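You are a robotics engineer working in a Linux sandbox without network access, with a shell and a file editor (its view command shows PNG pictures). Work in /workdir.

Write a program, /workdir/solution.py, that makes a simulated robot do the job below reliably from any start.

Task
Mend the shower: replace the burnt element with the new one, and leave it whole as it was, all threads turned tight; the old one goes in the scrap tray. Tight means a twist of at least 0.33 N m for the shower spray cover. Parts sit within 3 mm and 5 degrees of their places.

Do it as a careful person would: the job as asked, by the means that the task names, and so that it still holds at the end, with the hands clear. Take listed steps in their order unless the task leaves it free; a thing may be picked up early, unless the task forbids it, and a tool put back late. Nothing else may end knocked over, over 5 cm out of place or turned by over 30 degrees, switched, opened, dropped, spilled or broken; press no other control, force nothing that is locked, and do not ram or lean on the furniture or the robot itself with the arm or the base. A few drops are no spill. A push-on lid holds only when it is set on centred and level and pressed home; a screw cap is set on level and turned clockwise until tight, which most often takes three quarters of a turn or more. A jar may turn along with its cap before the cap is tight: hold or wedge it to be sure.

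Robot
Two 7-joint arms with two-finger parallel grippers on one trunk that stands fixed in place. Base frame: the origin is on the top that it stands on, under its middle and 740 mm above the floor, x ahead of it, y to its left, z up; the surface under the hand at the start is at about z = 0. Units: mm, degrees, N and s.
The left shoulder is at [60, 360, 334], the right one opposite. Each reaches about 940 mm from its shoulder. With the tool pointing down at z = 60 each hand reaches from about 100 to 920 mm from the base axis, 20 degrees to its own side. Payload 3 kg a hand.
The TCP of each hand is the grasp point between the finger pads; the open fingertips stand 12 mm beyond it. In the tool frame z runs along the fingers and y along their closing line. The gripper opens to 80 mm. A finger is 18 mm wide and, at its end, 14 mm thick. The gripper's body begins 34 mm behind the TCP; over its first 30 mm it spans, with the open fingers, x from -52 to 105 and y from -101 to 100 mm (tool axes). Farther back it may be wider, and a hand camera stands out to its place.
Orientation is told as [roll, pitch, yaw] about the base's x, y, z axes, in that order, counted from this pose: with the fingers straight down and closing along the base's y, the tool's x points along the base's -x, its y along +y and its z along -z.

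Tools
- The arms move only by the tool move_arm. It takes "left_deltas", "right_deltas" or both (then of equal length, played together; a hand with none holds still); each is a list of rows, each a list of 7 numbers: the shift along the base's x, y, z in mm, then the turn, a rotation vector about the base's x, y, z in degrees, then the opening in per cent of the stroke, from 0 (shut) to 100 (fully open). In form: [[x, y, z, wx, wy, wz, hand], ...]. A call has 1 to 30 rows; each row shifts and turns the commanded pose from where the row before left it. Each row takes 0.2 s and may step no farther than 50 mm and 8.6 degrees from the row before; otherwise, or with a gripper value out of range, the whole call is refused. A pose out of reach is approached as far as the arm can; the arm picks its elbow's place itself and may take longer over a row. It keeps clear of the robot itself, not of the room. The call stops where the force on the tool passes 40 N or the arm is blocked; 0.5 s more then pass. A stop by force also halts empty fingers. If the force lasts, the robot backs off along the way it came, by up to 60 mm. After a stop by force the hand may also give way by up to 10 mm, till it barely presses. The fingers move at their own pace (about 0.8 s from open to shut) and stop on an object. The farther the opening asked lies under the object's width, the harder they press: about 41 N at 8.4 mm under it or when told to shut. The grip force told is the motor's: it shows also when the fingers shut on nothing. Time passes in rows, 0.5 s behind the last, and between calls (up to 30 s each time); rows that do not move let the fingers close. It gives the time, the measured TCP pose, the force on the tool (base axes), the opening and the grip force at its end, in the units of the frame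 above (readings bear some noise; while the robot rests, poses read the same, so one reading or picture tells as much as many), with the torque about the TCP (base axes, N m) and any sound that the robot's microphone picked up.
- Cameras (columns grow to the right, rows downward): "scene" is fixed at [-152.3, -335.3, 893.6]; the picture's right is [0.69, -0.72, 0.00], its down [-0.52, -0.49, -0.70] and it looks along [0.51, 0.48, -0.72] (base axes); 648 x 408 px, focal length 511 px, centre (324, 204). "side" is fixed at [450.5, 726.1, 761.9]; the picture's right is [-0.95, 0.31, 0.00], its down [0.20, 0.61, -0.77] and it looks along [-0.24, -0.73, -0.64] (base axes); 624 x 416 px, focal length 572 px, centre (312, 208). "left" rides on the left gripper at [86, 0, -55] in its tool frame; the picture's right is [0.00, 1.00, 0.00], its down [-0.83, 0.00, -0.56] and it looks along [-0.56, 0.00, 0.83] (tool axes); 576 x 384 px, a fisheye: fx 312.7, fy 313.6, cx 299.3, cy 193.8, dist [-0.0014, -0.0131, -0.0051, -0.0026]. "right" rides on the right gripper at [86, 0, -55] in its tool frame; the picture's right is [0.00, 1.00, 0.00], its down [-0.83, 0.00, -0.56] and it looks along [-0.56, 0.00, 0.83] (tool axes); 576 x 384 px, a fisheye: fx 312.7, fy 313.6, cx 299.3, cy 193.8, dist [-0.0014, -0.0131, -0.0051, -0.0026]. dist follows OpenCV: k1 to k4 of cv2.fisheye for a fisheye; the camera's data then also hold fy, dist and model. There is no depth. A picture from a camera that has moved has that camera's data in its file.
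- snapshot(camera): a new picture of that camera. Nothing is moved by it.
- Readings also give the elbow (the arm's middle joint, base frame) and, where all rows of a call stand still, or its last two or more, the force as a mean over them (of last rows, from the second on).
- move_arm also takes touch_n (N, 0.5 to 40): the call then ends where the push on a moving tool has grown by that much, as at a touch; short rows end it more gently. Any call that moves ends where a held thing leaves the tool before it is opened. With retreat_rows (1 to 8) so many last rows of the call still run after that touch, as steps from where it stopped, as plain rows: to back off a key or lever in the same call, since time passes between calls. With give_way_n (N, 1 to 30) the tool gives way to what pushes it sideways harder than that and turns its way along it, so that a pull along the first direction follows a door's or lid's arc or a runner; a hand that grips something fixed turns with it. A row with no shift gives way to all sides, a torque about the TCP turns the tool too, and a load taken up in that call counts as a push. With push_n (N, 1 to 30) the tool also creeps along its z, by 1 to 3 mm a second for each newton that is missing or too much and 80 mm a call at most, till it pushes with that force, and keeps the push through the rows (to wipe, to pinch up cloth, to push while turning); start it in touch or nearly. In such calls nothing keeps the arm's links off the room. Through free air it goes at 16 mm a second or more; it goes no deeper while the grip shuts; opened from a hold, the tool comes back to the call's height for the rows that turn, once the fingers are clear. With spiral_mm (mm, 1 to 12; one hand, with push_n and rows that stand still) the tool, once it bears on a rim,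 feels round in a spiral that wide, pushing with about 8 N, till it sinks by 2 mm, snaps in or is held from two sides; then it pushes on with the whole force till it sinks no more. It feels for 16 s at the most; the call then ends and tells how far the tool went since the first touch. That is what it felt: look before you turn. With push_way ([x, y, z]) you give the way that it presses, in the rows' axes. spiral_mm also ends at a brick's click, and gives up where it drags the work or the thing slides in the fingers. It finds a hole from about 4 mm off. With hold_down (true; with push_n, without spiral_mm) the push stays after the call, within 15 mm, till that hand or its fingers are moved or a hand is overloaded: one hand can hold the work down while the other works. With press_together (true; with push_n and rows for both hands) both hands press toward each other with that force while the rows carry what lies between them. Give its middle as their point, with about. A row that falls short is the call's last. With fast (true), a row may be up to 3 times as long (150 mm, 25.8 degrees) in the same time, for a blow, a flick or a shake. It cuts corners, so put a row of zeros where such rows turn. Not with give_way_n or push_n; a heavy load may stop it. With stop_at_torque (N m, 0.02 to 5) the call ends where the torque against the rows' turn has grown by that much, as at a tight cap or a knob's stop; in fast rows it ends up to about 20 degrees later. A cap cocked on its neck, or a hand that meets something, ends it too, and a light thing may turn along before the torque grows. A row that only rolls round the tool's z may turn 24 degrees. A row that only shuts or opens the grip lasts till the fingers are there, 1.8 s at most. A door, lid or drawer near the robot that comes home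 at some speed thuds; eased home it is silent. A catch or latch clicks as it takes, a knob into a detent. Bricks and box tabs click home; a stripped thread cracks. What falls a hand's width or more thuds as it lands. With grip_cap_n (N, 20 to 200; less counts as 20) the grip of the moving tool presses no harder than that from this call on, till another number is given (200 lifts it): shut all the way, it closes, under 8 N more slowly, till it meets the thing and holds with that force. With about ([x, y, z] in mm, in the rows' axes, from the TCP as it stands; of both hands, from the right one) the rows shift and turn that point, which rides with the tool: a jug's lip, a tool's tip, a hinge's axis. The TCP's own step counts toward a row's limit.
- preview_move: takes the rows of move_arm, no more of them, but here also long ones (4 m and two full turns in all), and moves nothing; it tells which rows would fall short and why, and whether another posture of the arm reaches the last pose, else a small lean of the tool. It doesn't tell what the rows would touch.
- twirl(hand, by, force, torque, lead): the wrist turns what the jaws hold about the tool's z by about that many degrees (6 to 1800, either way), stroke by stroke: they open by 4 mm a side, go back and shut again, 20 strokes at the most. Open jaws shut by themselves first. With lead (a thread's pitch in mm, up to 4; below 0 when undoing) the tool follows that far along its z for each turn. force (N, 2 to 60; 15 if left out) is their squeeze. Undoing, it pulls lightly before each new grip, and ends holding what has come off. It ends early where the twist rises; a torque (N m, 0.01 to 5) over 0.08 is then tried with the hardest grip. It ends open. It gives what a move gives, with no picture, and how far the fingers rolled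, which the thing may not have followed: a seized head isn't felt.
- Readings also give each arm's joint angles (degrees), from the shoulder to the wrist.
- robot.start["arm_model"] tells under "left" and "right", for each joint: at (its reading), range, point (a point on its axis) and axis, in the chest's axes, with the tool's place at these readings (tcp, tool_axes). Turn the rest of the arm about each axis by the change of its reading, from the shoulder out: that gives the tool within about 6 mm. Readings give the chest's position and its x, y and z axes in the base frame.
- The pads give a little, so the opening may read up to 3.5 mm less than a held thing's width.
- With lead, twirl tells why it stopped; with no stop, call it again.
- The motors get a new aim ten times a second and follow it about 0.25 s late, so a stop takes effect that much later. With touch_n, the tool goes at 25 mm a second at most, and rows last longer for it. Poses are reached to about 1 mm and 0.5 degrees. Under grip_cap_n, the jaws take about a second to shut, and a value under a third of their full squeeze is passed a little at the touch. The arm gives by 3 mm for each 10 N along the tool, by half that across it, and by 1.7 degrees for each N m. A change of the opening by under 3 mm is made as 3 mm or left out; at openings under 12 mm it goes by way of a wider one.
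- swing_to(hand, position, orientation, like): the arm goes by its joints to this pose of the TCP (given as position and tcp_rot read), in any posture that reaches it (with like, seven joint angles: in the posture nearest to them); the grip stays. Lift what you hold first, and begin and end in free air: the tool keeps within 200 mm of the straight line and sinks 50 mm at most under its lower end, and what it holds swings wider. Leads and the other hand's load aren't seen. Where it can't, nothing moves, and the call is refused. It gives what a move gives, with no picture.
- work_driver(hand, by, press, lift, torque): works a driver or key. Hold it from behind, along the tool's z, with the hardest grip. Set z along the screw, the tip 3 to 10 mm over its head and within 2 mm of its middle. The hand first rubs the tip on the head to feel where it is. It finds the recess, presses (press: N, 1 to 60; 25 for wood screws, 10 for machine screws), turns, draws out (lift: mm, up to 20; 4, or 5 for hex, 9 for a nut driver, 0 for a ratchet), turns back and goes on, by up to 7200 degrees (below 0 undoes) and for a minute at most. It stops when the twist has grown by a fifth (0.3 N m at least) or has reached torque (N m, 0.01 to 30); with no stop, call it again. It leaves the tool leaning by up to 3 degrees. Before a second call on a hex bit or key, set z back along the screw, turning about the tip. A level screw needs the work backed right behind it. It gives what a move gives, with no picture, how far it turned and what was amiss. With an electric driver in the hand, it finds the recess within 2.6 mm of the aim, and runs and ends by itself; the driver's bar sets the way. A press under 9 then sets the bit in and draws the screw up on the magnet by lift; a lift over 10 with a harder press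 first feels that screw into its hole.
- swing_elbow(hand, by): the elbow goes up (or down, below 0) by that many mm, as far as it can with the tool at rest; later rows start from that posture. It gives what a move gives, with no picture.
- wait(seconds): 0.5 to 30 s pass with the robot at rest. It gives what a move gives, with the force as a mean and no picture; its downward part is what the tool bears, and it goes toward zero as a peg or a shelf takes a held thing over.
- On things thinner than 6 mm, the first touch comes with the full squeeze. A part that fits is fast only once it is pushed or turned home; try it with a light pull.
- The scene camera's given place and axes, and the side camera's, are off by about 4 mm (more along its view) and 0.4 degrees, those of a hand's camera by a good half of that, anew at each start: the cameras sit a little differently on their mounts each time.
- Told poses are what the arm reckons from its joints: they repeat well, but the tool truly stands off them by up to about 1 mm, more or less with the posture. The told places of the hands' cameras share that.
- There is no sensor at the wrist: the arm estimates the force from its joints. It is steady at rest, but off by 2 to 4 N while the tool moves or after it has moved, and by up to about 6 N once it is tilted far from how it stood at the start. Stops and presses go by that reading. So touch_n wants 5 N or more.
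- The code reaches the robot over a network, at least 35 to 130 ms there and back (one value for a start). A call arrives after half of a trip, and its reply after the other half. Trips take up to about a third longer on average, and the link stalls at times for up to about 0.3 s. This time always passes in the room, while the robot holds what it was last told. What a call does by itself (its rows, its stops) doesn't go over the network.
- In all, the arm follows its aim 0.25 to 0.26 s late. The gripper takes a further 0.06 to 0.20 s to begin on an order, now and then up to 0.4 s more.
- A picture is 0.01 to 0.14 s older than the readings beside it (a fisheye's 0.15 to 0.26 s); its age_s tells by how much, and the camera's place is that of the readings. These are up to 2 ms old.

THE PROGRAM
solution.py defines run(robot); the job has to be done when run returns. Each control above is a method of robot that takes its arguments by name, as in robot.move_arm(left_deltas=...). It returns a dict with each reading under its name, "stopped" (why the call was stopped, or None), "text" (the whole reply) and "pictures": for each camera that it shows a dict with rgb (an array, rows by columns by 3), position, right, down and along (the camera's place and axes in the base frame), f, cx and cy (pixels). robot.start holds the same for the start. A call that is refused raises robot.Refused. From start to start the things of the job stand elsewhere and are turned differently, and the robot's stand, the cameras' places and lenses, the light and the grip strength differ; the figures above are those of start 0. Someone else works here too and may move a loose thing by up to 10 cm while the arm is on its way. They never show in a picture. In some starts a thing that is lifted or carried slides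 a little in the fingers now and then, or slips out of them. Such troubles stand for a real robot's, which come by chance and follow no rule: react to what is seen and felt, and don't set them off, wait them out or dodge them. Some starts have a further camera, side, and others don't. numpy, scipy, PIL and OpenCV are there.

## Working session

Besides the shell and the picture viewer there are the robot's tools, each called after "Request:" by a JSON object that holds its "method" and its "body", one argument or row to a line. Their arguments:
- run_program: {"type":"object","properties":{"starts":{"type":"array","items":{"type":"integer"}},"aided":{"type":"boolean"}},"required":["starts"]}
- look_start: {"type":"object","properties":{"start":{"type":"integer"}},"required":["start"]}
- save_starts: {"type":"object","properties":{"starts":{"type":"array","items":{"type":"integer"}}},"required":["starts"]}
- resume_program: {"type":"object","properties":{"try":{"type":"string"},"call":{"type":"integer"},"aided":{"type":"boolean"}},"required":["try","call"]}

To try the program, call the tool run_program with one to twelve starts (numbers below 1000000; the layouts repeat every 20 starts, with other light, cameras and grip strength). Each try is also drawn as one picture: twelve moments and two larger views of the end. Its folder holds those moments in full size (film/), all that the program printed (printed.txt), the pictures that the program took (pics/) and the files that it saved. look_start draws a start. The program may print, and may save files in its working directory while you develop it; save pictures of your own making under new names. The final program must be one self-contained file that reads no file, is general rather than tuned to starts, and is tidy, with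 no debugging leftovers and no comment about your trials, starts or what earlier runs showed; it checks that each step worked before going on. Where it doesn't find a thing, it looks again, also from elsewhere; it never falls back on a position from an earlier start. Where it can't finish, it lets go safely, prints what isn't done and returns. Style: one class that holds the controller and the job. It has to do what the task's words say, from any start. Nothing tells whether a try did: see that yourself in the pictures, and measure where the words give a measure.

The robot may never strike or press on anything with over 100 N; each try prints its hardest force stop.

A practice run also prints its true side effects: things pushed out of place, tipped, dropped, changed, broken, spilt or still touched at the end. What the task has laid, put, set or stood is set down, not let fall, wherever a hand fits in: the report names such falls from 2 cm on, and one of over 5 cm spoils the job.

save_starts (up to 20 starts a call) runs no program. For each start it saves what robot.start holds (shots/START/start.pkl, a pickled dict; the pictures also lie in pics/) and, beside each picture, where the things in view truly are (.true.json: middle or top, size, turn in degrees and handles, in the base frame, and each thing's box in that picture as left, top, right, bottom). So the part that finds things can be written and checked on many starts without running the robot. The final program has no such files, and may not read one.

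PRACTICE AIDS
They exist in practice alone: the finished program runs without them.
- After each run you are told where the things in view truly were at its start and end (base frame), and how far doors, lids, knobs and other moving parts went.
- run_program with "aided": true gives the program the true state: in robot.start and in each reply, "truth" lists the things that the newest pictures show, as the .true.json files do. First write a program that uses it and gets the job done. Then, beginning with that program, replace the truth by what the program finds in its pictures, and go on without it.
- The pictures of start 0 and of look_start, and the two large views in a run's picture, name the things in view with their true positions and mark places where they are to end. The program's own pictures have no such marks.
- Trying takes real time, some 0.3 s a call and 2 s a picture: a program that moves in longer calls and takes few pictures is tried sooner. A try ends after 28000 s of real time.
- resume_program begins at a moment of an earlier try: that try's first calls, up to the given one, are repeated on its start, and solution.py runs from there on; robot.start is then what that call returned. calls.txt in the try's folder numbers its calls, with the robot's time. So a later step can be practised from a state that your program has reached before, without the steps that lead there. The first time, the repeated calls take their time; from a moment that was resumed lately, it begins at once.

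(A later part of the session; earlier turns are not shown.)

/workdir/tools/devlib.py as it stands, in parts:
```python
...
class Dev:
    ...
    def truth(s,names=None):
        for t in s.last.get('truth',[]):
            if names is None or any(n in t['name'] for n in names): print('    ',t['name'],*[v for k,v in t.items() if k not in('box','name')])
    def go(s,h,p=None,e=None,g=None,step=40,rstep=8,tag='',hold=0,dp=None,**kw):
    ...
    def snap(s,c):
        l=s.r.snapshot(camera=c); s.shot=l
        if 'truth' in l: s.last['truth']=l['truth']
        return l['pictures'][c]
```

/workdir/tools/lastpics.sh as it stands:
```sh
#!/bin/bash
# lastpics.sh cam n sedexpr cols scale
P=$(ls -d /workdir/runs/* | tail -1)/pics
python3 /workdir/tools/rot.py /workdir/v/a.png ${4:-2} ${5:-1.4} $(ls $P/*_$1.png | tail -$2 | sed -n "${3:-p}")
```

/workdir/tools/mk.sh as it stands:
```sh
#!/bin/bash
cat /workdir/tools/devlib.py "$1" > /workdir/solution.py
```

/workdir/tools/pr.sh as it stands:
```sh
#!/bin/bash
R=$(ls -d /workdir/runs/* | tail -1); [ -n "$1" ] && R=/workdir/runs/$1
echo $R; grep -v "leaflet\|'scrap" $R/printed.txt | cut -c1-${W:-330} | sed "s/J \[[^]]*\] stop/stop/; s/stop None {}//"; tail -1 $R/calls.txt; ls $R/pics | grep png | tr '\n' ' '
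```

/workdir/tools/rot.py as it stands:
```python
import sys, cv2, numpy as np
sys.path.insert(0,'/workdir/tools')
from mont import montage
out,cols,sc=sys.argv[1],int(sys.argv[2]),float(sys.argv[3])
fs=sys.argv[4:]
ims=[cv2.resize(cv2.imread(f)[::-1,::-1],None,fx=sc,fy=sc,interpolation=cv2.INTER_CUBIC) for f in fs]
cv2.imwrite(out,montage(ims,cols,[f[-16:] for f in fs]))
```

Request:
{"method": "resume_program", "body": {
  "try": "009_start1",
  "call": 101,
  "aided": true
}}

```text
start 1: the program ran to its end; ended at 172 s after 26 calls; force stops 0; side effects: pe burnt is still touched; picture: runs/010_start1/film.png
truly, at the start (base frame, mm): new element middle [304.0, -244.0, 12.0], turned -52.0 degrees; shower spray cover middle [275.0, 0.0, 121.0], turned -90.0 degrees; scrap top [260.0, 185.0, 4.0], turned -90.0 degrees; electric shower leaflet middle [604.0, 23.0, 133.0], turned -91.0 degrees; scrap tray middle [260.0, 185.0, 15.0], turned -90.0 degrees
truly, at the end (base frame, mm): red shower seal middle [363.0, -126.0, 28.0], turned -89.0 degrees; shower strainer middle [401.0, 101.0, 6.0], turned -90.0 degrees; new element middle [304.0, -244.0, 12.0], turned -52.0 degrees; blue heating chamber middle [363.0, -126.0, 28.0], turned -89.0 degrees; shower spray cover middle [431.0, -301.0, 34.0], turned 32.0 degrees; burnt element middle [275.0, 0.0, 126.0], turned -82.0 degrees; scrap top [260.0, 185.0, 4.0], turned -90.0 degrees; scrap tray middle [260.0, 185.0, 15.0], turned -90.0 degrees; electric shower leaflet middle [604.0, 23.0, 133.0], turned -91.0 degrees
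.9 r [274.5, 0.1, 130.5] [-0.1, -0.1, 0.0] F [-1.0, -0.2, -0.7] T [0.06, -0.2, -0.14] w 21.6 39.5 J [-36, -14, 100, 152, 28, 29, 39] stop None {'heard': 'pop'}
 t 153.1 r [274.7, 0.1, 132.2] [-0.1, -0.1, 0.0] F [-0.6, 0.1, -0.6] T [0.03, -0.25, -0.1] w 21.6 40.0 J [-35, -14, 99, 152, 28, 29, 39] stop None {}
 t 154.4 r [275.0, 0.2, 134.0] [0.0, -0.1, 0.0] F [-0.5, 0.0, -1.4] T [0.14, -0.06, -0.02] w 21.6 40.0 J [-34, -13, 97, 152, 28, 30, 39] stop None {}
 t 155.6 r [274.8, 0.1, 135.3] [0.0, -0.1, 0.0] F [-1.0, -0.2, -1.5] T [0.23, -0.06, -0.1] w 21.6 39.7 J [-32, -13, 96, 152, 27, 30, 40] stop None {}
 t 156.9 r [275.0, 0.1, 136.7] [0.0, -0.1, 0.1] F [-1.2, -0.2, -1.2] T [0.03, -0.07, -0.05] w 21.6 39.9 J [-32, -13, 95, 152, 27, 30, 40] stop None {}
 t 158.1 r [275.0, 0.1, 137.6] [0.0, -0.1, 0.0] F [-1.2, -0.2, -0.9] T [-0.06, -0.07, 0.0] w 21.6 40.5 J [-31, -13, 94, 152, 27, 30, 40] stop None {}
 t 159.3 r [275.0, 0.1, 139.7] [0.0, -0.1, 0.0] F [-1.0, -0.7, -0.9] T [0.24, -0.04, -0.06] w 21.6 40.1 J [-30, -14, 93, 152, 27, 30, 40] stop None {}
 t 160.6 r [274.8, -0.0, 141.2] [0.0, -0.1, 0.1] F [-0.8, -1.3, -0.7] T [0.12, -0.08, -0.2] w 21.6 39.7 J [-28, -14, 92, 152, 27, 31, 40] stop None {}
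     burnt element [275.0, 0.0, 122.0] [23.0, 23.0, 47.0] -90.0 0 [98.0, 145.0]
 t 162.8 r [274.6, -0.2, 190.3] [0.0, -0.1, 0.0] F [-0.2, -1.0, -1.2] T [0.12, -0.02, -0.05] w 21.6 39.8 J [-9, -22, 71, 150, 32, 42, 36] stop None {}
     burnt element [275.0, 0.0, 171.0] [23.0, 23.0, 47.0] -90.0 0 [147.0, 194.0]
 t 164.3 r [309.8, 0.1, 160.0] [0.0, -0.1, 0.1] F [0.6, 0.1, 1.2] T [0.09, -0.07, 0.05] w 21.6 39.6 J [-30, -10, 88, 148, 19, 33, 42] stop None {}
 t 165.8 r [340.1, -0.3, 144.9] [0.0, -0.1, 0.1] F [-1.5, -0.6, 1.4] T [-0.06, -0.14, -0.04] w 21.6 40.3 J [-54, -14, 109, 145, 25, 33, 34] stop None {}
 t 167.6 r [334.9, 0.4, 150.3] [0.4, 20.1, 0.2] F [0.1, -0.3, 0.8] T [0.14, -0.06, -0.15] w 21.6 40.4 J [-71, -17, 119, 135, 36, 57, 21] stop None {}
 t 169.4 r [274.6, -0.1, 190.1] [0.3, 0.2, -0.1] F [0.9, 0.9, -0.8] T [0.03, 0.25, -0.11] w 21.3 40.1 J [-66, 14, 122, 151, -19, 38, 73] stop None {}
 t 170.6 r [274.3, -0.3, 159.6] [0.3, 0.3, -0.1] F [0.8, -0.6, 1.2] T [-0.1, 0.06, -0.1] w 21.3 40.1 J [-60, 7, 117, 152, -12, 31, 68] stop None {}
 t 172.0 r [275.1, 0.1, 145.3] [0.3, 0.3, -0.1] F [0.4, 0.0, 0.3] T [0.03, 0.04, -0.02] w 21.3 40.1 J [-56, 2, 114, 153, -4, 28, 62] stop None {}
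     burnt element [275.0, 0.0, 126.0] [23.0, 23.0, 47.0] -82.0 0 [102.0, 149.0]
```

```bash
cd /workdir; W=200 tools/pr.sh; tools/lastpics.sh right 6 '1,4p'
```

```text
/workdir/runs/010_start1
 t 147.5 r [275.4, 0.0, 150.0] [-0.1, -0.1, 0.0] F [-1.6, 0.4, 0.7] T [-0.2, -0.14, -0.01] w 48.1 0.1 
 t 148.7 r [274.7, 0.4, 129.5] [0.0, -0.1, 0.0] F [0.4, -0.2, 0.1] T [0.03, -0.03, -0.09] w 48.1 0.0 
 t 150.5 r [274.6, -0.2, 129.0] [-0.1, 0.0, 0.0] F [-1.8, -3.2, 2.1] T [0.05, -0.11, -0.07] w 21.6 40.3 
     burnt element [275.0, 0.0, 110.0] [23.0, 23.0, 47.0] -90.0 0 [86.0, 133.0]
 t 151.9 r [274.5, 0.1, 130.5] [-0.1, -0.1, 0.0] F [-1.0, -0.2, -0.7] T [0.06, -0.2, -0.14] w 21.6 39.5 stop None {'heard': 'pop'}
 t 153.1 r [274.7, 0.1, 132.2] [-0.1, -0.1, 0.0] F [-0.6, 0.1, -0.6] T [0.03, -0.25, -0.1] w 21.6 40.0 
 t 154.4 r [275.0, 0.2, 134.0] [0.0, -0.1, 0.0] F [-0.5, 0.0, -1.4] T [0.14, -0.06, -0.02] w 21.6 40.0 
 t 155.6 r [274.8, 0.1, 135.3] [0.0, -0.1, 0.0] F [-1.0, -0.2, -1.5] T [0.23, -0.06, -0.1] w 21.6 39.7 
 t 156.9 r [275.0, 0.1, 136.7] [0.0, -0.1, 0.1] F [-1.2, -0.2, -1.2] T [0.03, -0.07, -0.05] w 21.6 39.9 
 t 158.1 r [275.0, 0.1, 137.6] [0.0, -0.1, 0.0] F [-1.2, -0.2, -0.9] T [-0.06, -0.07, 0.0] w 21.6 40.5 
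 t 159.3 r [275.0, 0.1, 139.7] [0.0, -0.1, 0.0] F [-1.0, -0.7, -0.9] T [0.24, -0.04, -0.06] w 21.6 40.1 
 t 160.6 r [274.8, -0.0, 141.2] [0.0, -0.1, 0.1] F [-0.8, -1.3, -0.7] T [0.12, -0.08, -0.2] w 21.6 39.7 
     burnt element [275.0, 0.0, 122.0] [23.0, 23.0, 47.0] -90.0 0 [98.0, 145.0]
 t 162.8 r [274.6, -0.2, 190.3] [0.0, -0.1, 0.0] F [-0.2, -1.0, -1.2] T [0.12, -0.02, -0.05] w 21.6 39.8 
     burnt element [275.0, 0.0, 171.0] [23.0, 23.0, 47.0] -90.0 0 [147.0, 194.0]
 t 164.3 r [309.8, 0.1, 160.0] [0.0, -0.1, 0.1] F [0.6, 0.1, 1.2] T [0.09, -0.07, 0.05] w 21.6 39.6 
 t 165.8 r [340.1, -0.3, 144.9] [0.0, -0.1, 0.1] F [-1.5, -0.6, 1.4] T [-0.06, -0.14, -0.04] w 21.6 40.3 
 t 167.6 r [334.9, 0.4, 150.3] [0.4, 20.1, 0.2] F [0.1, -0.3, 0.8] T [0.14, -0.06, -0.15] w 21.6 40.4 
 t 169.4 r [274.6, -0.1, 190.1] [0.3, 0.2, -0.1] F [0.9, 0.9, -0.8] T [0.03, 0.25, -0.11] w 21.3 40.1 
 t 170.6 r [274.3, -0.3, 159.6] [0.3, 0.3, -0.1] F [0.8, -0.6, 1.2] T [-0.1, 0.06, -0.1] w 21.3 40.1 
 t 172.0 r [275.1, 0.1, 145.3] [0.3, 0.3, -0.1] F [0.4, 0.0, 0.3] T [0.03, 0.04, -0.02] w 21.3 40.1 
     burnt element [275.0, 0.0, 126.0] [23.0, 23.0, 47.0] -82.0 0 [102.0, 149.0]
127 172.1 s snapshot
128_right.png 133_right.png 143_right.png 145_right.png 147_right.png 150_right.png 152_right.png 155_right.png 157_right.png 
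```

View /workdir/v/a.png

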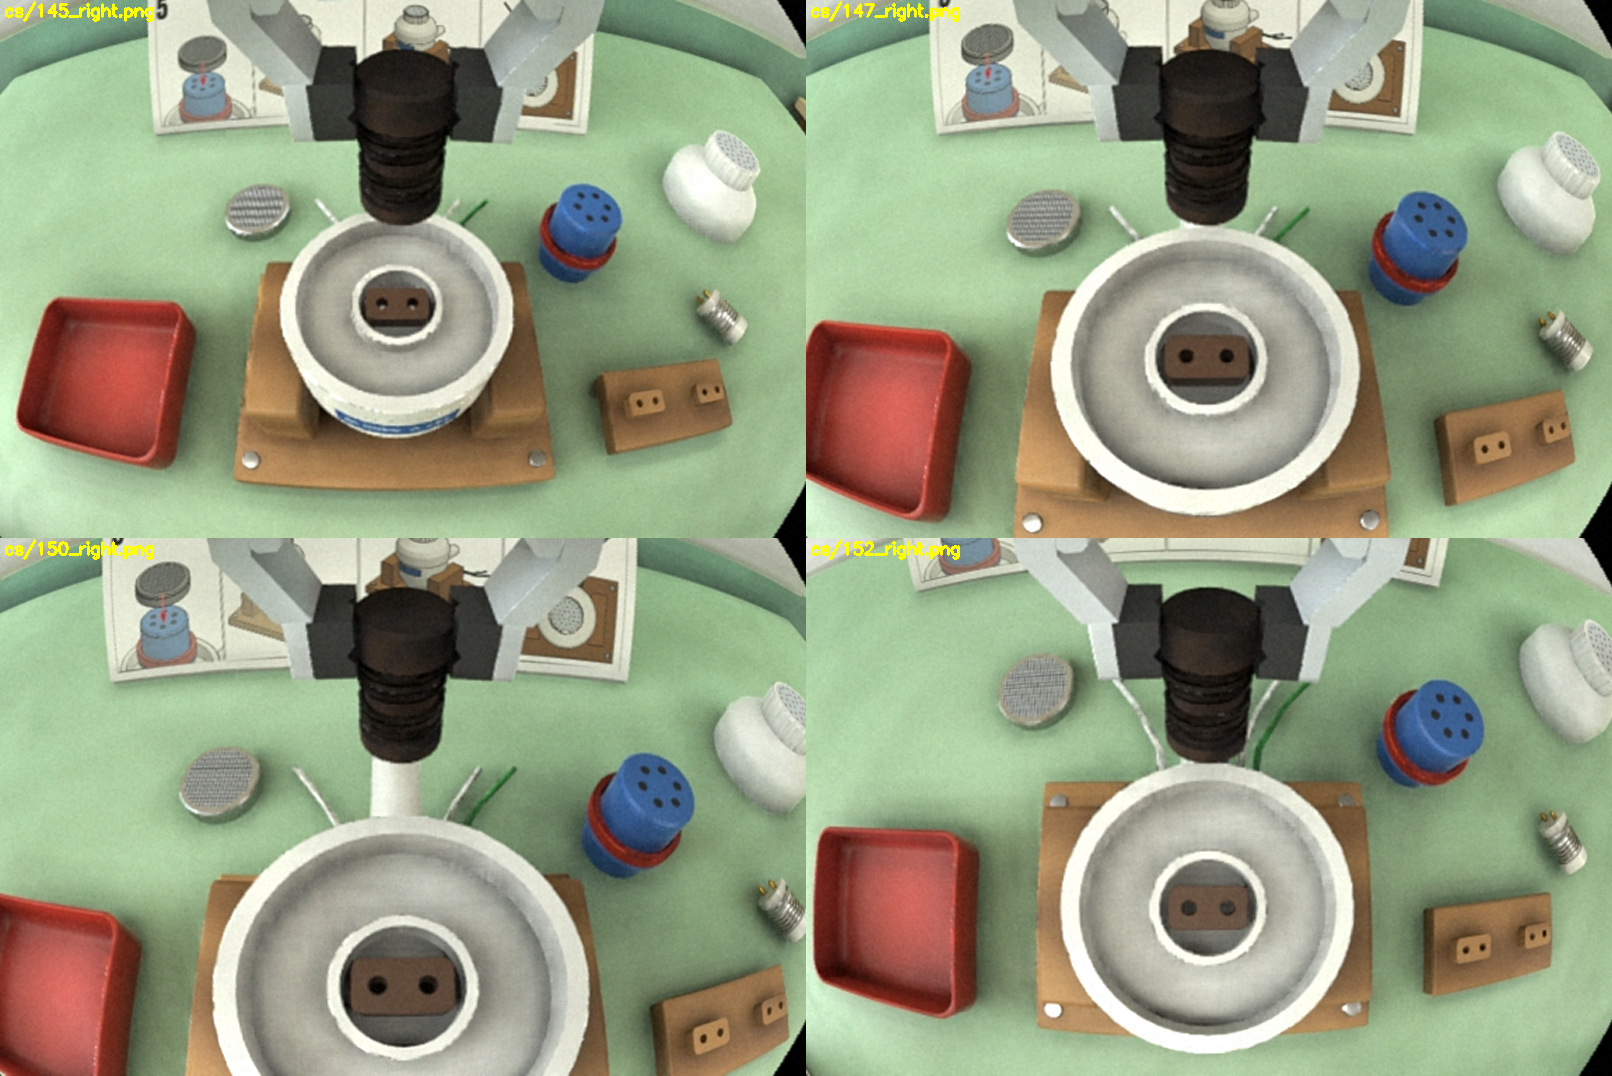

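```bash
cd /workdir; cat > exp/e10.py <<'EOF'
def run(robot):
    d=Dev(robot); h='right'
    N=['burnt']
    d.go(h,[300,0,290],[0,0,-8],hold=2)
    d.go('left',[300,250,300],[0,0,-90])
    d.go('left',[300,170,260],[0,-50,-90],hold=2); d.snap('left'); d.truth(N)
    d.go('left',[300,120,260],[0,-60,-90],hold=2); d.snap('left'); d.truth(N)
    d.go(h,e=[0,0,82],hold=2); d.snap('left'); d.truth(N)
    d.go(h,e=[0,0,37],hold=2); d.snap('left'); d.truth(N)
    d.go(h,e=[0,0,-8],hold=2)
    d.go('left',[350,300,330],[0,0,-60])
    d.go(h,[275,0,142],[0,0,-8],hold=2); d.snap(h); d.truth(N)
    sh=d.show
    for dx,dy,da in [(0,0,0),(1,0,0),(1.5,0,0),(2,0,0),(2.5,0,0),(0,1.5,0),(0,2.5,0),(0,0,10),(0,0,15),(0,0,22),(0,0,30)]:
        d.show=lambda *a:None
        d.go(h,[275+dx,dy,142],[0,0,-8+da],hold=2); d.snap(h); print(dx,dy,da,d.last['right_position']); d.truth(N)
        d.show=sh
        d.go(h,dp=[0,0,-9],step=1.5,hold=2)
        d.go(h,dp=[0,0,-3],step=1.5,hold=2)
        if d.last['right_position'][2]<132: d.go(h,dp=[0,0,-3],step=1.5,hold=2)
        d.snap(h); d.truth(N)
        d.go(h,[275+dx,dy,142],step=3)
EOF
tools/mk.sh exp/e10.py
```

```text
(no output)
```

Request:
{"method": "resume_program", "body": {
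  "try": "010_start1",
  "call": 127,
  "aided": true
}}

```text
start 1: the program crashed; ended at 180 s after 3 calls; force stops 0; side effects: pe burnt is still touched; picture: runs/011_start1/film.png
truly, at the start (base frame, mm): new element middle [304.0, -244.0, 12.0], turned -52.0 degrees; shower spray cover middle [275.0, 0.0, 121.0], turned -90.0 degrees; scrap top [260.0, 185.0, 4.0], turned -90.0 degrees; electric shower leaflet middle [604.0, 23.0, 133.0], turned -91.0 degrees; scrap tray middle [260.0, 185.0, 15.0], turned -90.0 degrees
truly, at the end (base frame, mm): red shower seal middle [363.0, -126.0, 28.0], turned -89.0 degrees; shower strainer middle [401.0, 101.0, 6.0], turned -90.0 degrees; new element middle [304.0, -244.0, 12.0], turned -52.0 degrees; blue heating chamber middle [363.0, -126.0, 28.0], turned -89.0 degrees; shower spray cover middle [431.0, -301.0, 34.0], turned 32.0 degrees; burnt element middle [301.0, 0.0, 270.0], turned -98.0 degrees; scrap top [260.0, 185.0, 4.0], turned -90.0 degrees; scrap tray middle [260.0, 185.0, 15.0], turned -90.0 degrees; electric shower leaflet middle [604.0, 23.0, 133.0], turned -91.0 degrees
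 t 174.0 r [300.3, -0.6, 290.1] [-0.2, -0.1, -7.9] F [0.0, -0.2, -0.1] T [0.17, 0.06, -0.11] w 21.6 40.2 J [-71, 26, 129, 142, -24, 58, 83] stop None {}
 t 177.8 l [299.7, 251.0, 299.4] [-0.2, 0.2, -89.8] F [0.8, -0.1, -0.8] T [0.21, 0.18, 0.17] w 80.1 0.1 J [32, -55, -7, 168, -6, 67, -60] stop None {}
 t 180.1 l [300.4, 183.1, 265.3] [-0.1, -42.3, -89.9] F [0.2, 1.3, 2.1] T [0.14, 0.02, -0.13] w 80.1 0.1 J [-42, -81, 52, 174, 87, 110, -122] stop None {'left hand out of reach, approached as far as the arm can': 'row 7 (row 7: joint 4 at its end (1 is at the shoulder); short by 11.0 mm and 6.0 degrees)'}
reach
```

```bash
cd /workdir; W=200 tools/pr.sh | sed 's/T \[[^]]*\]//; s/\[23.0, 23.0, 47.0\]//' | grep -v png; tools/lastpics.sh left 4 '1,4p'
```

```text
/workdir/runs/011_start1
 t 174.0 r [300.3, -0.6, 290.1] [-0.2, -0.1, -7.9] F [0.0, -0.2, -0.1]  w 21.6 40.2 
 t 177.8 l [299.7, 251.0, 299.4] [-0.2, 0.2, -89.8] F [0.8, -0.1, -0.8]  w 80.1 0.1 
 t 180.1 l [300.4, 183.1, 265.3] [-0.1, -42.3, -89.9] F [0.2, 1.3, 2.1]  w 80.1 0.1 stop None {'left hand out of reach, approached as far as t
reach
130 180.1 s move_armls: cannot access '/workdir/runs/011_start1/pics/*_left.png': No such file or directory
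Traceback (most recent call last):
  File "/workdir/tools/rot.py", line 7, in <module>
    cv2.imwrite(out,montage(ims,cols,[f[-16:] for f in fs]))
                    ~~~~~~~^^^^^^^^^^^^^^^^^^^^^^^^^^^^^^^^
  File "/workdir/tools/mont.py", line 3, in montage
    h=max(i.shape[0] for i in ims); w=max(i.shape[1] for i in ims)
ValueError: max() iterable argument is empty
```

View /workdir/v/a.png

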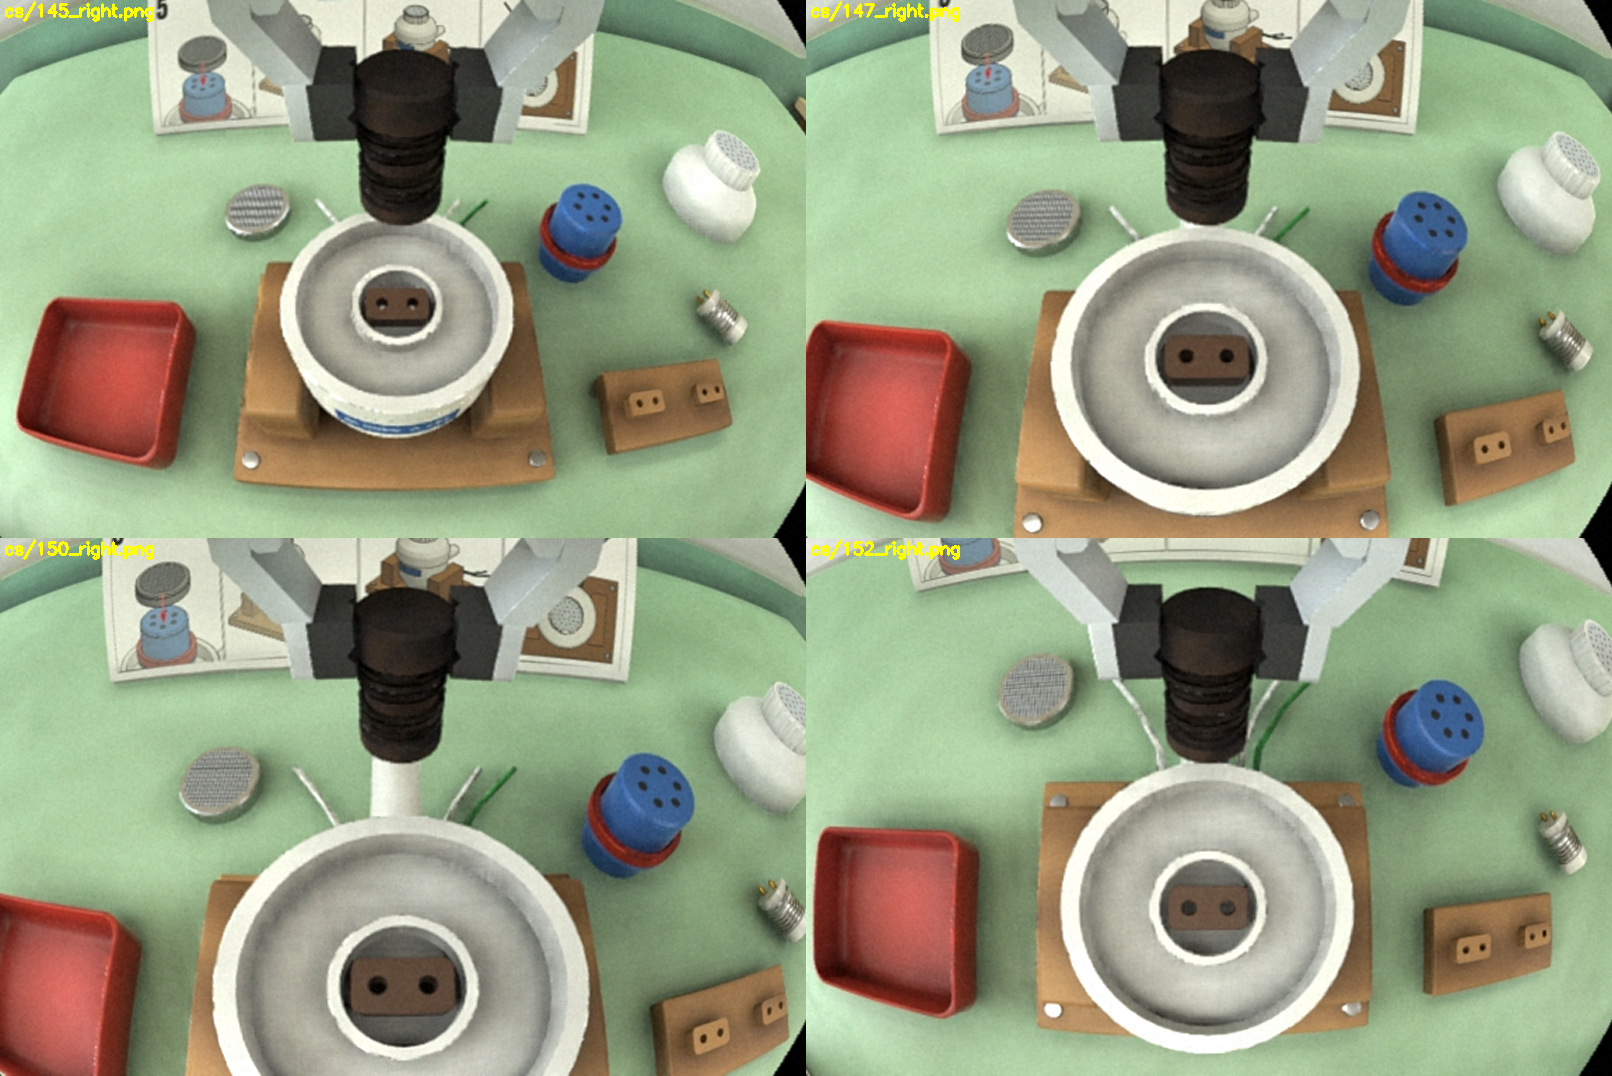

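```bash
cd /workdir; rm -f v/a.png; python3 - <<'EOF'
s=open('exp/e10.py').read()
a=s.index("    d.go(h,[300,0,290]"); b=s.index("    d.go(h,[275,0,142],[0,0,-8]")
s=s[:a]+'''    d.go(h,[380,-30,330],[0,0,0],hold=2)
    d.go('left',[400,200,320],[0,-20,-90])
    d.go('left',[380,130,300],[0,-60,-90],hold=2); d.snap('left'); d.truth(N)
    d.go(h,e=[0,0,90],hold=2); d.snap('left'); d.truth(N)
    d.go('left',[380,90,300],[0,-70,-90],hold=2); d.snap('left'); d.truth(N)
    d.go(h,e=[0,0,45],hold=2); d.snap('left'); d.truth(N)
    d.go('left',[420,300,330],[0,0,-60])
    d.go(h,[275,0,200],[0,0,0])
'''+s[b:].replace('-8+da','da').replace('[0,0,-8]','[0,0,0]')
open('exp/e10.py','w').write(s)
EOF
tools/mk.sh exp/e10.py
```

```text
(no output)
```

Request:
{"method": "resume_program", "body": {
  "try": "010_start1",
  "call": 127,
  "aided": true
}}

```text
start 1: the program ran to its end; ended at 277 s after 87 calls; force stops 0; side effects: pe burnt is still touched; picture: runs/012_start1/film.png
truly, at the start (base frame, mm): new element middle [304.0, -244.0, 12.0], turned -52.0 degrees; shower spray cover middle [275.0, 0.0, 121.0], turned -90.0 degrees; scrap top [260.0, 185.0, 4.0], turned -90.0 degrees; electric shower leaflet middle [604.0, 23.0, 133.0], turned -91.0 degrees; scrap tray middle [260.0, 185.0, 15.0], turned -90.0 degrees
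truly, at the end (base frame, mm): red shower seal middle [363.0, -126.0, 28.0], turned -89.0 degrees; shower strainer middle [401.0, 101.0, 6.0], turned -90.0 degrees; new element middle [304.0, -244.0, 12.0], turned -52.0 degrees; blue heating chamber middle [363.0, -126.0, 28.0], turned -89.0 degrees; shower spray cover middle [431.0, -301.0, 34.0], turned 32.0 degrees; burnt element middle [269.0, -4.0, 125.0], turned -59.0 degrees; scrap top [260.0, 185.0, 4.0], turned -90.0 degrees; scrap tray middle [260.0, 185.0, 15.0], turned -90.0 degrees; electric shower leaflet middle [604.0, 23.0, 133.0], turned -91.0 degrees
.8 39.8 J [-17, 5, 74, 152, -12, 27, 58] stop None {}
     burnt element [274.0, 1.0, 116.0] [23.0, 23.0, 47.0] -79.0 14 [90.0, 142.0]
 t 254.0 r [274.4, 0.1, 141.6] [-0.2, -0.1, 10.1] F [-1.4, -1.0, -1.2] T [0.2, -0.1, 0.08] w 21.8 40.0 J [-20, -2, 80, 153, 4, 28, 46] stop None {}
0 0 15 [274.4, 0.1, 141.5]
     burnt element [271.0, -1.0, 124.0] [23.0, 23.0, 47.0] -74.0 13 [98.0, 149.0]
 t 257.6 r [275.1, 0.7, 133.6] [-0.3, -0.2, 15.1] F [0.6, -1.6, 6.2] T [-0.11, -0.07, 0.01] w 21.8 39.9 J [-18, 5, 76, 152, -11, 27, 52] stop None {}
 t 259.0 r [276.8, 1.6, 133.2] [-0.5, -0.2, 15.2] F [1.6, -3.4, 17.0] T [-0.16, -0.27, 0.02] w 21.8 39.3 J [-17, 6, 74, 152, -13, 27, 53] stop None {}
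     burnt element [272.0, 0.0, 116.0] [23.0, 23.0, 47.0] -73.0 17 [89.0, 142.0]
 t 260.6 r [274.8, -0.2, 141.3] [-0.2, -0.1, 15.1] F [0.1, 0.0, -0.7] T [0.16, 0.2, -0.15] w 21.8 39.7 J [-17, -2, 77, 153, 3, 28, 42] stop None {}
0 0 22 [274.8, -0.1, 141.2]
     burnt element [270.0, -3.0, 124.0] [23.0, 23.0, 47.0] -67.0 17 [98.0, 150.0]
 t 264.2 r [274.6, 0.1, 132.8] [-0.2, -0.1, 22.0] F [-0.2, -0.5, 0.7] T [0.06, -0.08, 0.0] w 21.8 39.9 J [-16, 4, 73, 153, -9, 26, 44] stop None {}
 t 265.6 r [274.8, 0.5, 130.0] [-0.1, -0.1, 22.0] F [0.1, 0.3, 2.5] T [0.21, 0.21, -0.05] w 21.8 39.7 J [-14, 5, 71, 153, -12, 26, 46] stop None {}
 t 267.1 r [276.0, 1.1, 129.6] [-0.2, -0.1, 22.0] F [-1.0, -2.1, 15.4] T [0.04, 0.32, -0.06] w 21.8 39.6 J [-13, 6, 70, 152, -13, 26, 47] stop None {}
     burnt element [270.0, -2.0, 112.0] [23.0, 23.0, 47.0] -66.0 20 [86.0, 139.0]
 t 268.9 r [274.7, 0.1, 142.0] [-0.2, -0.1, 22.0] F [0.3, -0.5, -1.1] T [0.24, 0.11, -0.1] w 21.8 40.5 J [-17, -2, 77, 153, 4, 28, 35] stop None {}
0 0 30 [274.8, -0.0, 141.8]
     burnt element [270.0, -3.0, 125.0] [23.0, 23.0, 47.0] -58.0 18 [98.0, 151.0]
 t 272.6 r [274.8, 0.2, 132.7] [-0.2, -0.1, 30.3] F [0.2, -0.2, 0.3] T [0.25, -0.02, 0.07] w 21.8 40.5 J [-16, 4, 73, 153, -9, 26, 36] stop None {}
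 t 274.0 r [275.3, 0.9, 131.8] [-0.3, 0.0, 30.2] F [-0.5, -1.5, 8.6] T [-0.07, -0.16, 0.0] w 21.8 40.1 J [-15, 5, 72, 152, -11, 27, 37] stop None {}
 t 275.5 r [277.6, 2.3, 130.7] [-0.4, -0.2, 30.0] F [2.9, -1.9, 15.4] T [-0.17, -0.14, -0.18] w 21.8 40.3 J [-13, 6, 70, 152, -14, 27, 39] stop None {}
     burnt element [272.0, -2.0, 114.0] [23.0, 23.0, 47.0] -58.0 24 [88.0, 141.0]
 t 277.2 r [274.5, -0.0, 141.7] [-0.2, -0.1, 30.3] F [0.6, -0.2, -1.0] T [0.22, 0.03, -0.07] w 21.8 40.5 J [-17, -2, 77, 153, 4, 28, 26] stop None {}
```

```bash
cd /workdir; W=200 tools/pr.sh | sed 's/T \[[^]]*\]//; s/\[23.0, 23.0, 47.0\]//' | grep -v png; tools/lastpics.sh left 4 '1,4p' 2 1.2
```

```text
/workdir/runs/012_start1
 t 174.4 r [379.6, -30.4, 330.1] [-0.2, -0.3, 0.0] F [-0.8, -1.5, 0.3]  w 21.6 40.3 
 t 177.4 l [399.8, 200.4, 319.8] [0.1, -20.0, -90.0] F [0.6, 0.4, 0.4]  w 80.1 0.0 
 t 180.2 l [378.8, 130.5, 299.0] [-0.4, -59.9, -89.6] F [0.3, 1.1, 2.4]  w 80.1 0.1 
     burnt element [380.0, -30.0, 310.0]  -90.0 0 [287.0, 334.0]
 t 182.4 r [379.3, -30.0, 330.3] [-0.1, -0.2, 89.8] F [0.5, -0.6, -0.3]  w 21.6 40.0 
     burnt element [380.0, -30.0, 310.0]  0.0 0 [287.0, 334.0]
 t 184.0 l [378.6, 90.4, 300.0] [-0.5, -69.9, -89.6] F [0.5, 2.0, 2.6]  w 80.1 0.1 
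     burnt element [380.0, -30.0, 310.0]  0.0 0 [287.0, 334.0]
 t 185.8 r [379.9, -29.8, 330.1] [-0.2, -0.2, 45.5] F [0.1, -0.3, 0.3]  w 21.6 40.1 
     burnt element [380.0, -30.0, 310.0]  -44.0 0 [287.0, 334.0]
 t 188.6 l [418.3, 301.4, 329.8] [0.1, -0.2, -59.8] F [1.1, -0.8, 0.2]  w 80.1 0.0 
 t 190.4 r [274.6, -0.5, 199.2] [-0.2, -0.2, 0.0] F [-0.3, -0.8, 0.7]  w 21.6 39.7 
 t 191.8 r [274.5, 0.4, 141.7] [-0.1, -0.2, 0.2] F [0.8, -0.3, 0.3]  w 21.6 40.2 
     burnt element [275.0, 0.0, 122.0]  -90.0 0 [99.0, 146.0]
0 0 0 [274.5, 0.4, 141.7]
     burnt element [275.0, 0.0, 122.0]  -90.0 0 [99.0, 146.0]
 t 195.6 r [275.0, 0.0, 132.6] [-0.2, -0.2, 0.2] F [-0.8, -0.7, 0.6]  w 21.6 40.2 
 t 197.0 r [274.8, 0.1, 130.5] [-0.2, -0.1, 0.2] F [-0.6, -0.6, 3.0]  w 21.6 40.1 
 t 198.5 r [275.1, 0.5, 130.2] [-0.4, 0.0, 0.2] F [-3.5, -5.5, 15.4]  w 21.6 40.2 
     burnt element [276.0, 1.0, 111.0]  -90.0 0 [87.0, 134.0]
 t 200.3 r [275.0, 0.2, 141.7] [-0.2, -0.1, 0.2] F [0.2, -0.6, -0.1]  w 21.6 39.6 
1 0 0 [276.1, 0.0, 141.6]
     burnt element [276.0, 0.0, 122.0]  -90.0 0 [98.0, 146.0]
 t 203.9 r [275.6, 0.2, 132.8] [-0.2, -0.1, 0.2] F [0.7, -1.4, 1.3]  w 21.6 40.0 
 t 205.3 r [275.5, -0.0, 130.3] [-0.2, -0.1, 0.2] F [-2.2, -2.6, 4.2]  w 21.6 40.4 
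 t 206.8 r [274.6, -0.5, 129.2] [-0.3, -0.1, 0.2] F [-9.3, -10.6, 17.1]  w 21.6 39.9 stop None {'heard': 'snap'}
     burnt element [275.0, 0.0, 110.0]  -90.0 0 [86.0, 133.0]
 t 208.5 r [275.8, 0.2, 141.3] [-0.2, -0.1, 0.2] F [0.7, -0.3, -1.0]  w 21.6 39.6 stop None {'heard': 'pop'}
1.5 0 0 [275.8, 0.2, 141.3]
     burnt element [276.0, 0.0, 122.0]  -90.0 1 [98.0, 145.0]
 t 212.2 r [276.2, -0.1, 132.7] [-0.2, -0.1, 0.2] F [-1.0, -0.4, 0.2]  w 21.6 40.3 
 t 213.6 r [275.8, 0.1, 130.3] [-0.2, -0.1, 0.2] F [-1.7, -1.5, 5.3]  w 21.6 39.4 
 t 215.1 r [275.0, -0.1, 129.0] [-0.3, -0.1, 0.3] F [-6.4, -9.4, 15.5]  w 21.6 39.7 stop None {'heard': 'snap'}
     burnt element [275.0, 0.0, 110.0]  -90.0 1 [86.0, 133.0]
 t 216.8 r [277.0, 0.1, 141.6] [-0.2, -0.1, 0.2] F [-0.4, -1.2, -0.7]  w 21.6 39.7 stop None {'heard': 'pop'}
2 0 0 [277.0, 0.1, 141.6]
     burnt element [277.0, 0.0, 122.0]  -90.0 2 [98.0, 146.0]
 t 220.5 r [276.5, -0.1, 132.6] [-0.2, -0.1, 0.2] F [-1.1, -0.7, 0.9]  w 21.6 40.2 
 t 221.9 r [276.1, 0.1, 130.2] [-0.2, -0.1, 0.2] F [-1.2, -1.1, 4.2]  w 21.6 39.9 
 t 223.4 r [275.5, -0.4, 128.8] [-0.3, -0.1, 0.2] F [-9.8, -10.9, 17.2]  w 21.6 39.8 stop None {'heard': 'snap'}
     burnt element [275.0, 0.0, 110.0]  -90.0 1 [86.0, 133.0]
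 t 225.4 r [277.1, -0.1, 141.8] [-0.2, -0.1, 0.2] F [0.5, -0.7, -1.7]  w 21.6 39.7 stop None {'heard': 'pop'}
2.5 0 0 [277.1, -0.1, 141.7]
     burnt element [277.0, 0.0, 123.0]  -90.0 2 [99.0, 146.0]
 t 229.0 r [276.8, -0.1, 132.8] [-0.2, -0.1, 0.2] F [0.5, -0.1, 0.8]  w 21.6 39.8 
 t 230.4 r [276.6, -0.3, 130.1] [-0.2, 0.0, 0.2] F [-3.5, -0.9, 2.5]  w 21.6 39.9 
 t 231.9 r [276.5, -0.3, 128.7] [-0.3, 0.0, 0.3] F [-8.3, -8.6, 14.7]  w 21.6 40.4 stop None {'heard': 'snap'}
     burnt element [276.0, 0.0, 110.0]  -90.0 2 [86.0, 134.0]
 t 233.7 r [277.6, 0.0, 141.8] [-0.2, -0.1, 0.2] F [0.5, -0.2, -0.4]  w 21.6 40.4 stop None {'heard': 'pop'}
0 1.5 0 [274.9, 1.7, 141.6]
     burnt element [274.0, 2.0, 123.0]  -90.0 3 [99.0, 147.0]
 t 237.3 r [275.9, 2.4, 135.4] [-0.3, 0.0, 0.2] F [-2.0, -7.0, 18.2]  w 21.6 40.2 
 t 238.9 r [277.5, 2.9, 135.3] [-0.5, 0.0, 0.1] F [-0.3, -10.6, 26.9]  w 21.6 40.4 
     burnt element [276.0, 3.0, 117.0]  -90.0 6 [92.0, 141.0]
 t 240.5 r [274.8, 1.2, 141.8] [-0.2, -0.2, 0.2] F [0.0, -1.2, -0.6]  w 21.6 39.9 
0 2.5 0 [275.1, 2.4, 141.5]
     burnt element [273.0, 2.0, 123.0]  -90.0 6 [98.0, 148.0]
 t 244.1 r [276.1, 3.6, 135.3] [-0.2, -0.2, 0.2] F [0.4, -2.5, 10.4]  w 21.6 39.9 
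 t 245.6 r [277.7, 3.8, 135.0] [-0.3, 0.0, 0.1] F [-0.2, -7.0, 24.5]  w 21.6 39.9 
     burnt element [275.0, 4.0, 116.0]  -89.0 9 [91.0, 142.0]
 t 247.2 r [274.8, 2.7, 141.6] [-0.2, -0.2, 0.2] F [0.1, -0.5, -0.6]  w 21.6 40.2 
0 0 10 [274.6, 0.7, 141.4]
     burnt element [272.0, 0.0, 123.0]  -79.0 8 [98.0, 148.0]
 t 251.0 r [275.8, 0.6, 134.8] [-0.3, -0.1, 10.1] F [-0.4, -4.2, 12.5]  w 21.6 39.9 
 t 252.4 r [278.3, 2.0, 134.1] [-0.4, -0.3, 10.0] F [3.7, -7.2, 22.0]  w 21.8 39.8 
     burnt element [274.0, 1.0, 116.0]  -79.0 14 [90.0, 142.0]
 t 254.0 r [274.4, 0.1, 141.6] [-0.2, -0.1, 10.1] F [-1.4, -1.0, -1.2]  w 21.8 40.0 
0 0 15 [274.4, 0.1, 141.5]
     burnt element [271.0, -1.0, 124.0]  -74.0 13 [98.0, 149.0]
 t 257.6 r [275.1, 0.7, 133.6] [-0.3, -0.2, 15.1] F [0.6, -1.6, 6.2]  w 21.8 39.9 
 t 259.0 r [276.8, 1.6, 133.2] [-0.5, -0.2, 15.2] F [1.6, -3.4, 17.0]  w 21.8 39.3 
     burnt element [272.0, 0.0, 116.0]  -73.0 17 [89.0, 142.0]
 t 260.6 r [274.8, -0.2, 141.3] [-0.2, -0.1, 15.1] F [0.1, 0.0, -0.7]  w 21.8 39.7 
0 0 22 [274.8, -0.1, 141.2]
     burnt element [270.0, -3.0, 124.0]  -67.0 17 [98.0, 150.0]
 t 264.2 r [274.6, 0.1, 132.8] [-0.2, -0.1, 22.0] F [-0.2, -0.5, 0.7]  w 21.8 39.9 
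 t 265.6 r [274.8, 0.5, 130.0] [-0.1, -0.1, 22.0] F [0.1, 0.3, 2.5]  w 21.8 39.7 
 t 267.1 r [276.0, 1.1, 129.6] [-0.2, -0.1, 22.0] F [-1.0, -2.1, 15.4]  w 21.8 39.6 
     burnt element [270.0, -2.0, 112.0]  -66.0 20 [86.0, 139.0]
 t 268.9 r [274.7, 0.1, 142.0] [-0.2, -0.1, 22.0] F [0.3, -0.5, -1.1]  w 21.8 40.5 
0 0 30 [274.8, -0.0, 141.8]
     burnt element [270.0, -3.0, 125.0]  -58.0 18 [98.0, 151.0]
 t 272.6 r [274.8, 0.2, 132.7] [-0.2, -0.1, 30.3] F [0.2, -0.2, 0.3]  w 21.8 40.5 
 t 274.0 r [275.3, 0.9, 131.8] [-0.3, 0.0, 30.2] F [-0.5, -1.5, 8.6]  w 21.8 40.1 
 t 275.5 r [277.6, 2.3, 130.7] [-0.4, -0.2, 30.0] F [2.9, -1.9, 15.4]  w 21.8 40.3 
     burnt element [272.0, -2.0, 114.0]  -58.0 24 [88.0, 141.0]
 t 277.2 r [274.5, -0.0, 141.7] [-0.2, -0.1, 30.3] F [0.6, -0.2, -1.0]  w 21.8 40.5 
214 277.2 s move_arm
```

View /workdir/v/a.png

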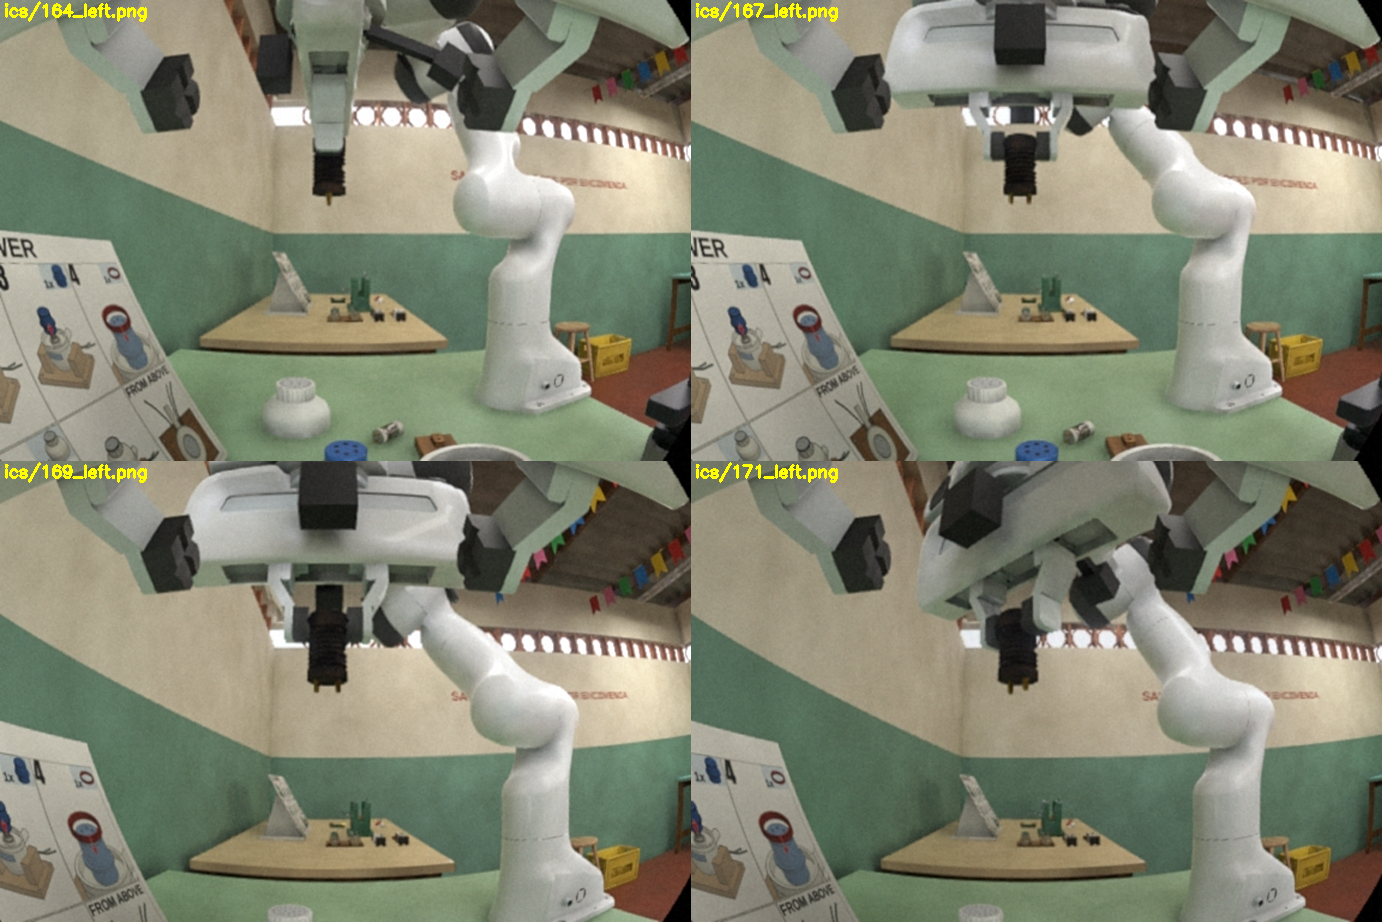

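```bash
cd /workdir; cat > exp/e11.py <<'EOF'
def run(robot):
    d=Dev(robot); h='right'; P='left'
    N=['burnt','new']
    d.go(h,[275,0,200],[0,0,0])
    d.go(P,[420,380,330])
    d.go(h,[260,170,200],[0,0,90])
    d.go(h,[260,170,70],[0,-40,90],hold=1)
    d.go(h,[260,170,48],step=10,hold=1)
    d.go(h,[260,170,36],step=1.5,touch_n=7); d.snap(h); d.truth(N)
    d.go(h,g=55,hold=2)
    d.go(h,[260,170,150]); d.snap(h); d.truth(N)
    d.go(h,[300,0,300],[0,0,0])
    d.go(h,[420,-420,400],[0,0,0])
    u=np.array([np.cos(np.radians(38)),np.sin(np.radians(38)),0]); c=np.array([304,-244,11.5])
    d.go(P,[330,0,300],[0,0,-142],g=55)
    g=c+u*7.5
    d.go(P,[g[0],g[1],150],hold=2); d.snap(P); d.truth(N)
    d.go(P,[g[0],g[1],70],hold=2); d.snap(P)
    d.go(P,[g[0],g[1],14],step=15,hold=2); d.snap(P)
    d.go(P,g=0,hold=2)
    d.go(P,[g[0],g[1],200],hold=2); d.snap(P); d.truth(N)
    H=np.array([340,0,300.])
    d.go(P,H,[0,-45,-90],hold=2); d.snap(P); d.truth(N)
    a=np.array([0,1,-1])/2**.5
    d.go(h,H-a*110,[45,0,0],g=45,hold=2); d.snap(h)
    d.go(h,H-a*60,hold=2); d.snap(h); d.snap('scene'); d.snap('side'); d.truth(N)
    row=[*map(float,a*3),0,0,0,45]
    print(robot.preview_move(right_deltas=[row]*13)['text'])
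EOF
tools/mk.sh exp/e11.py
```

```text
(no output)
```

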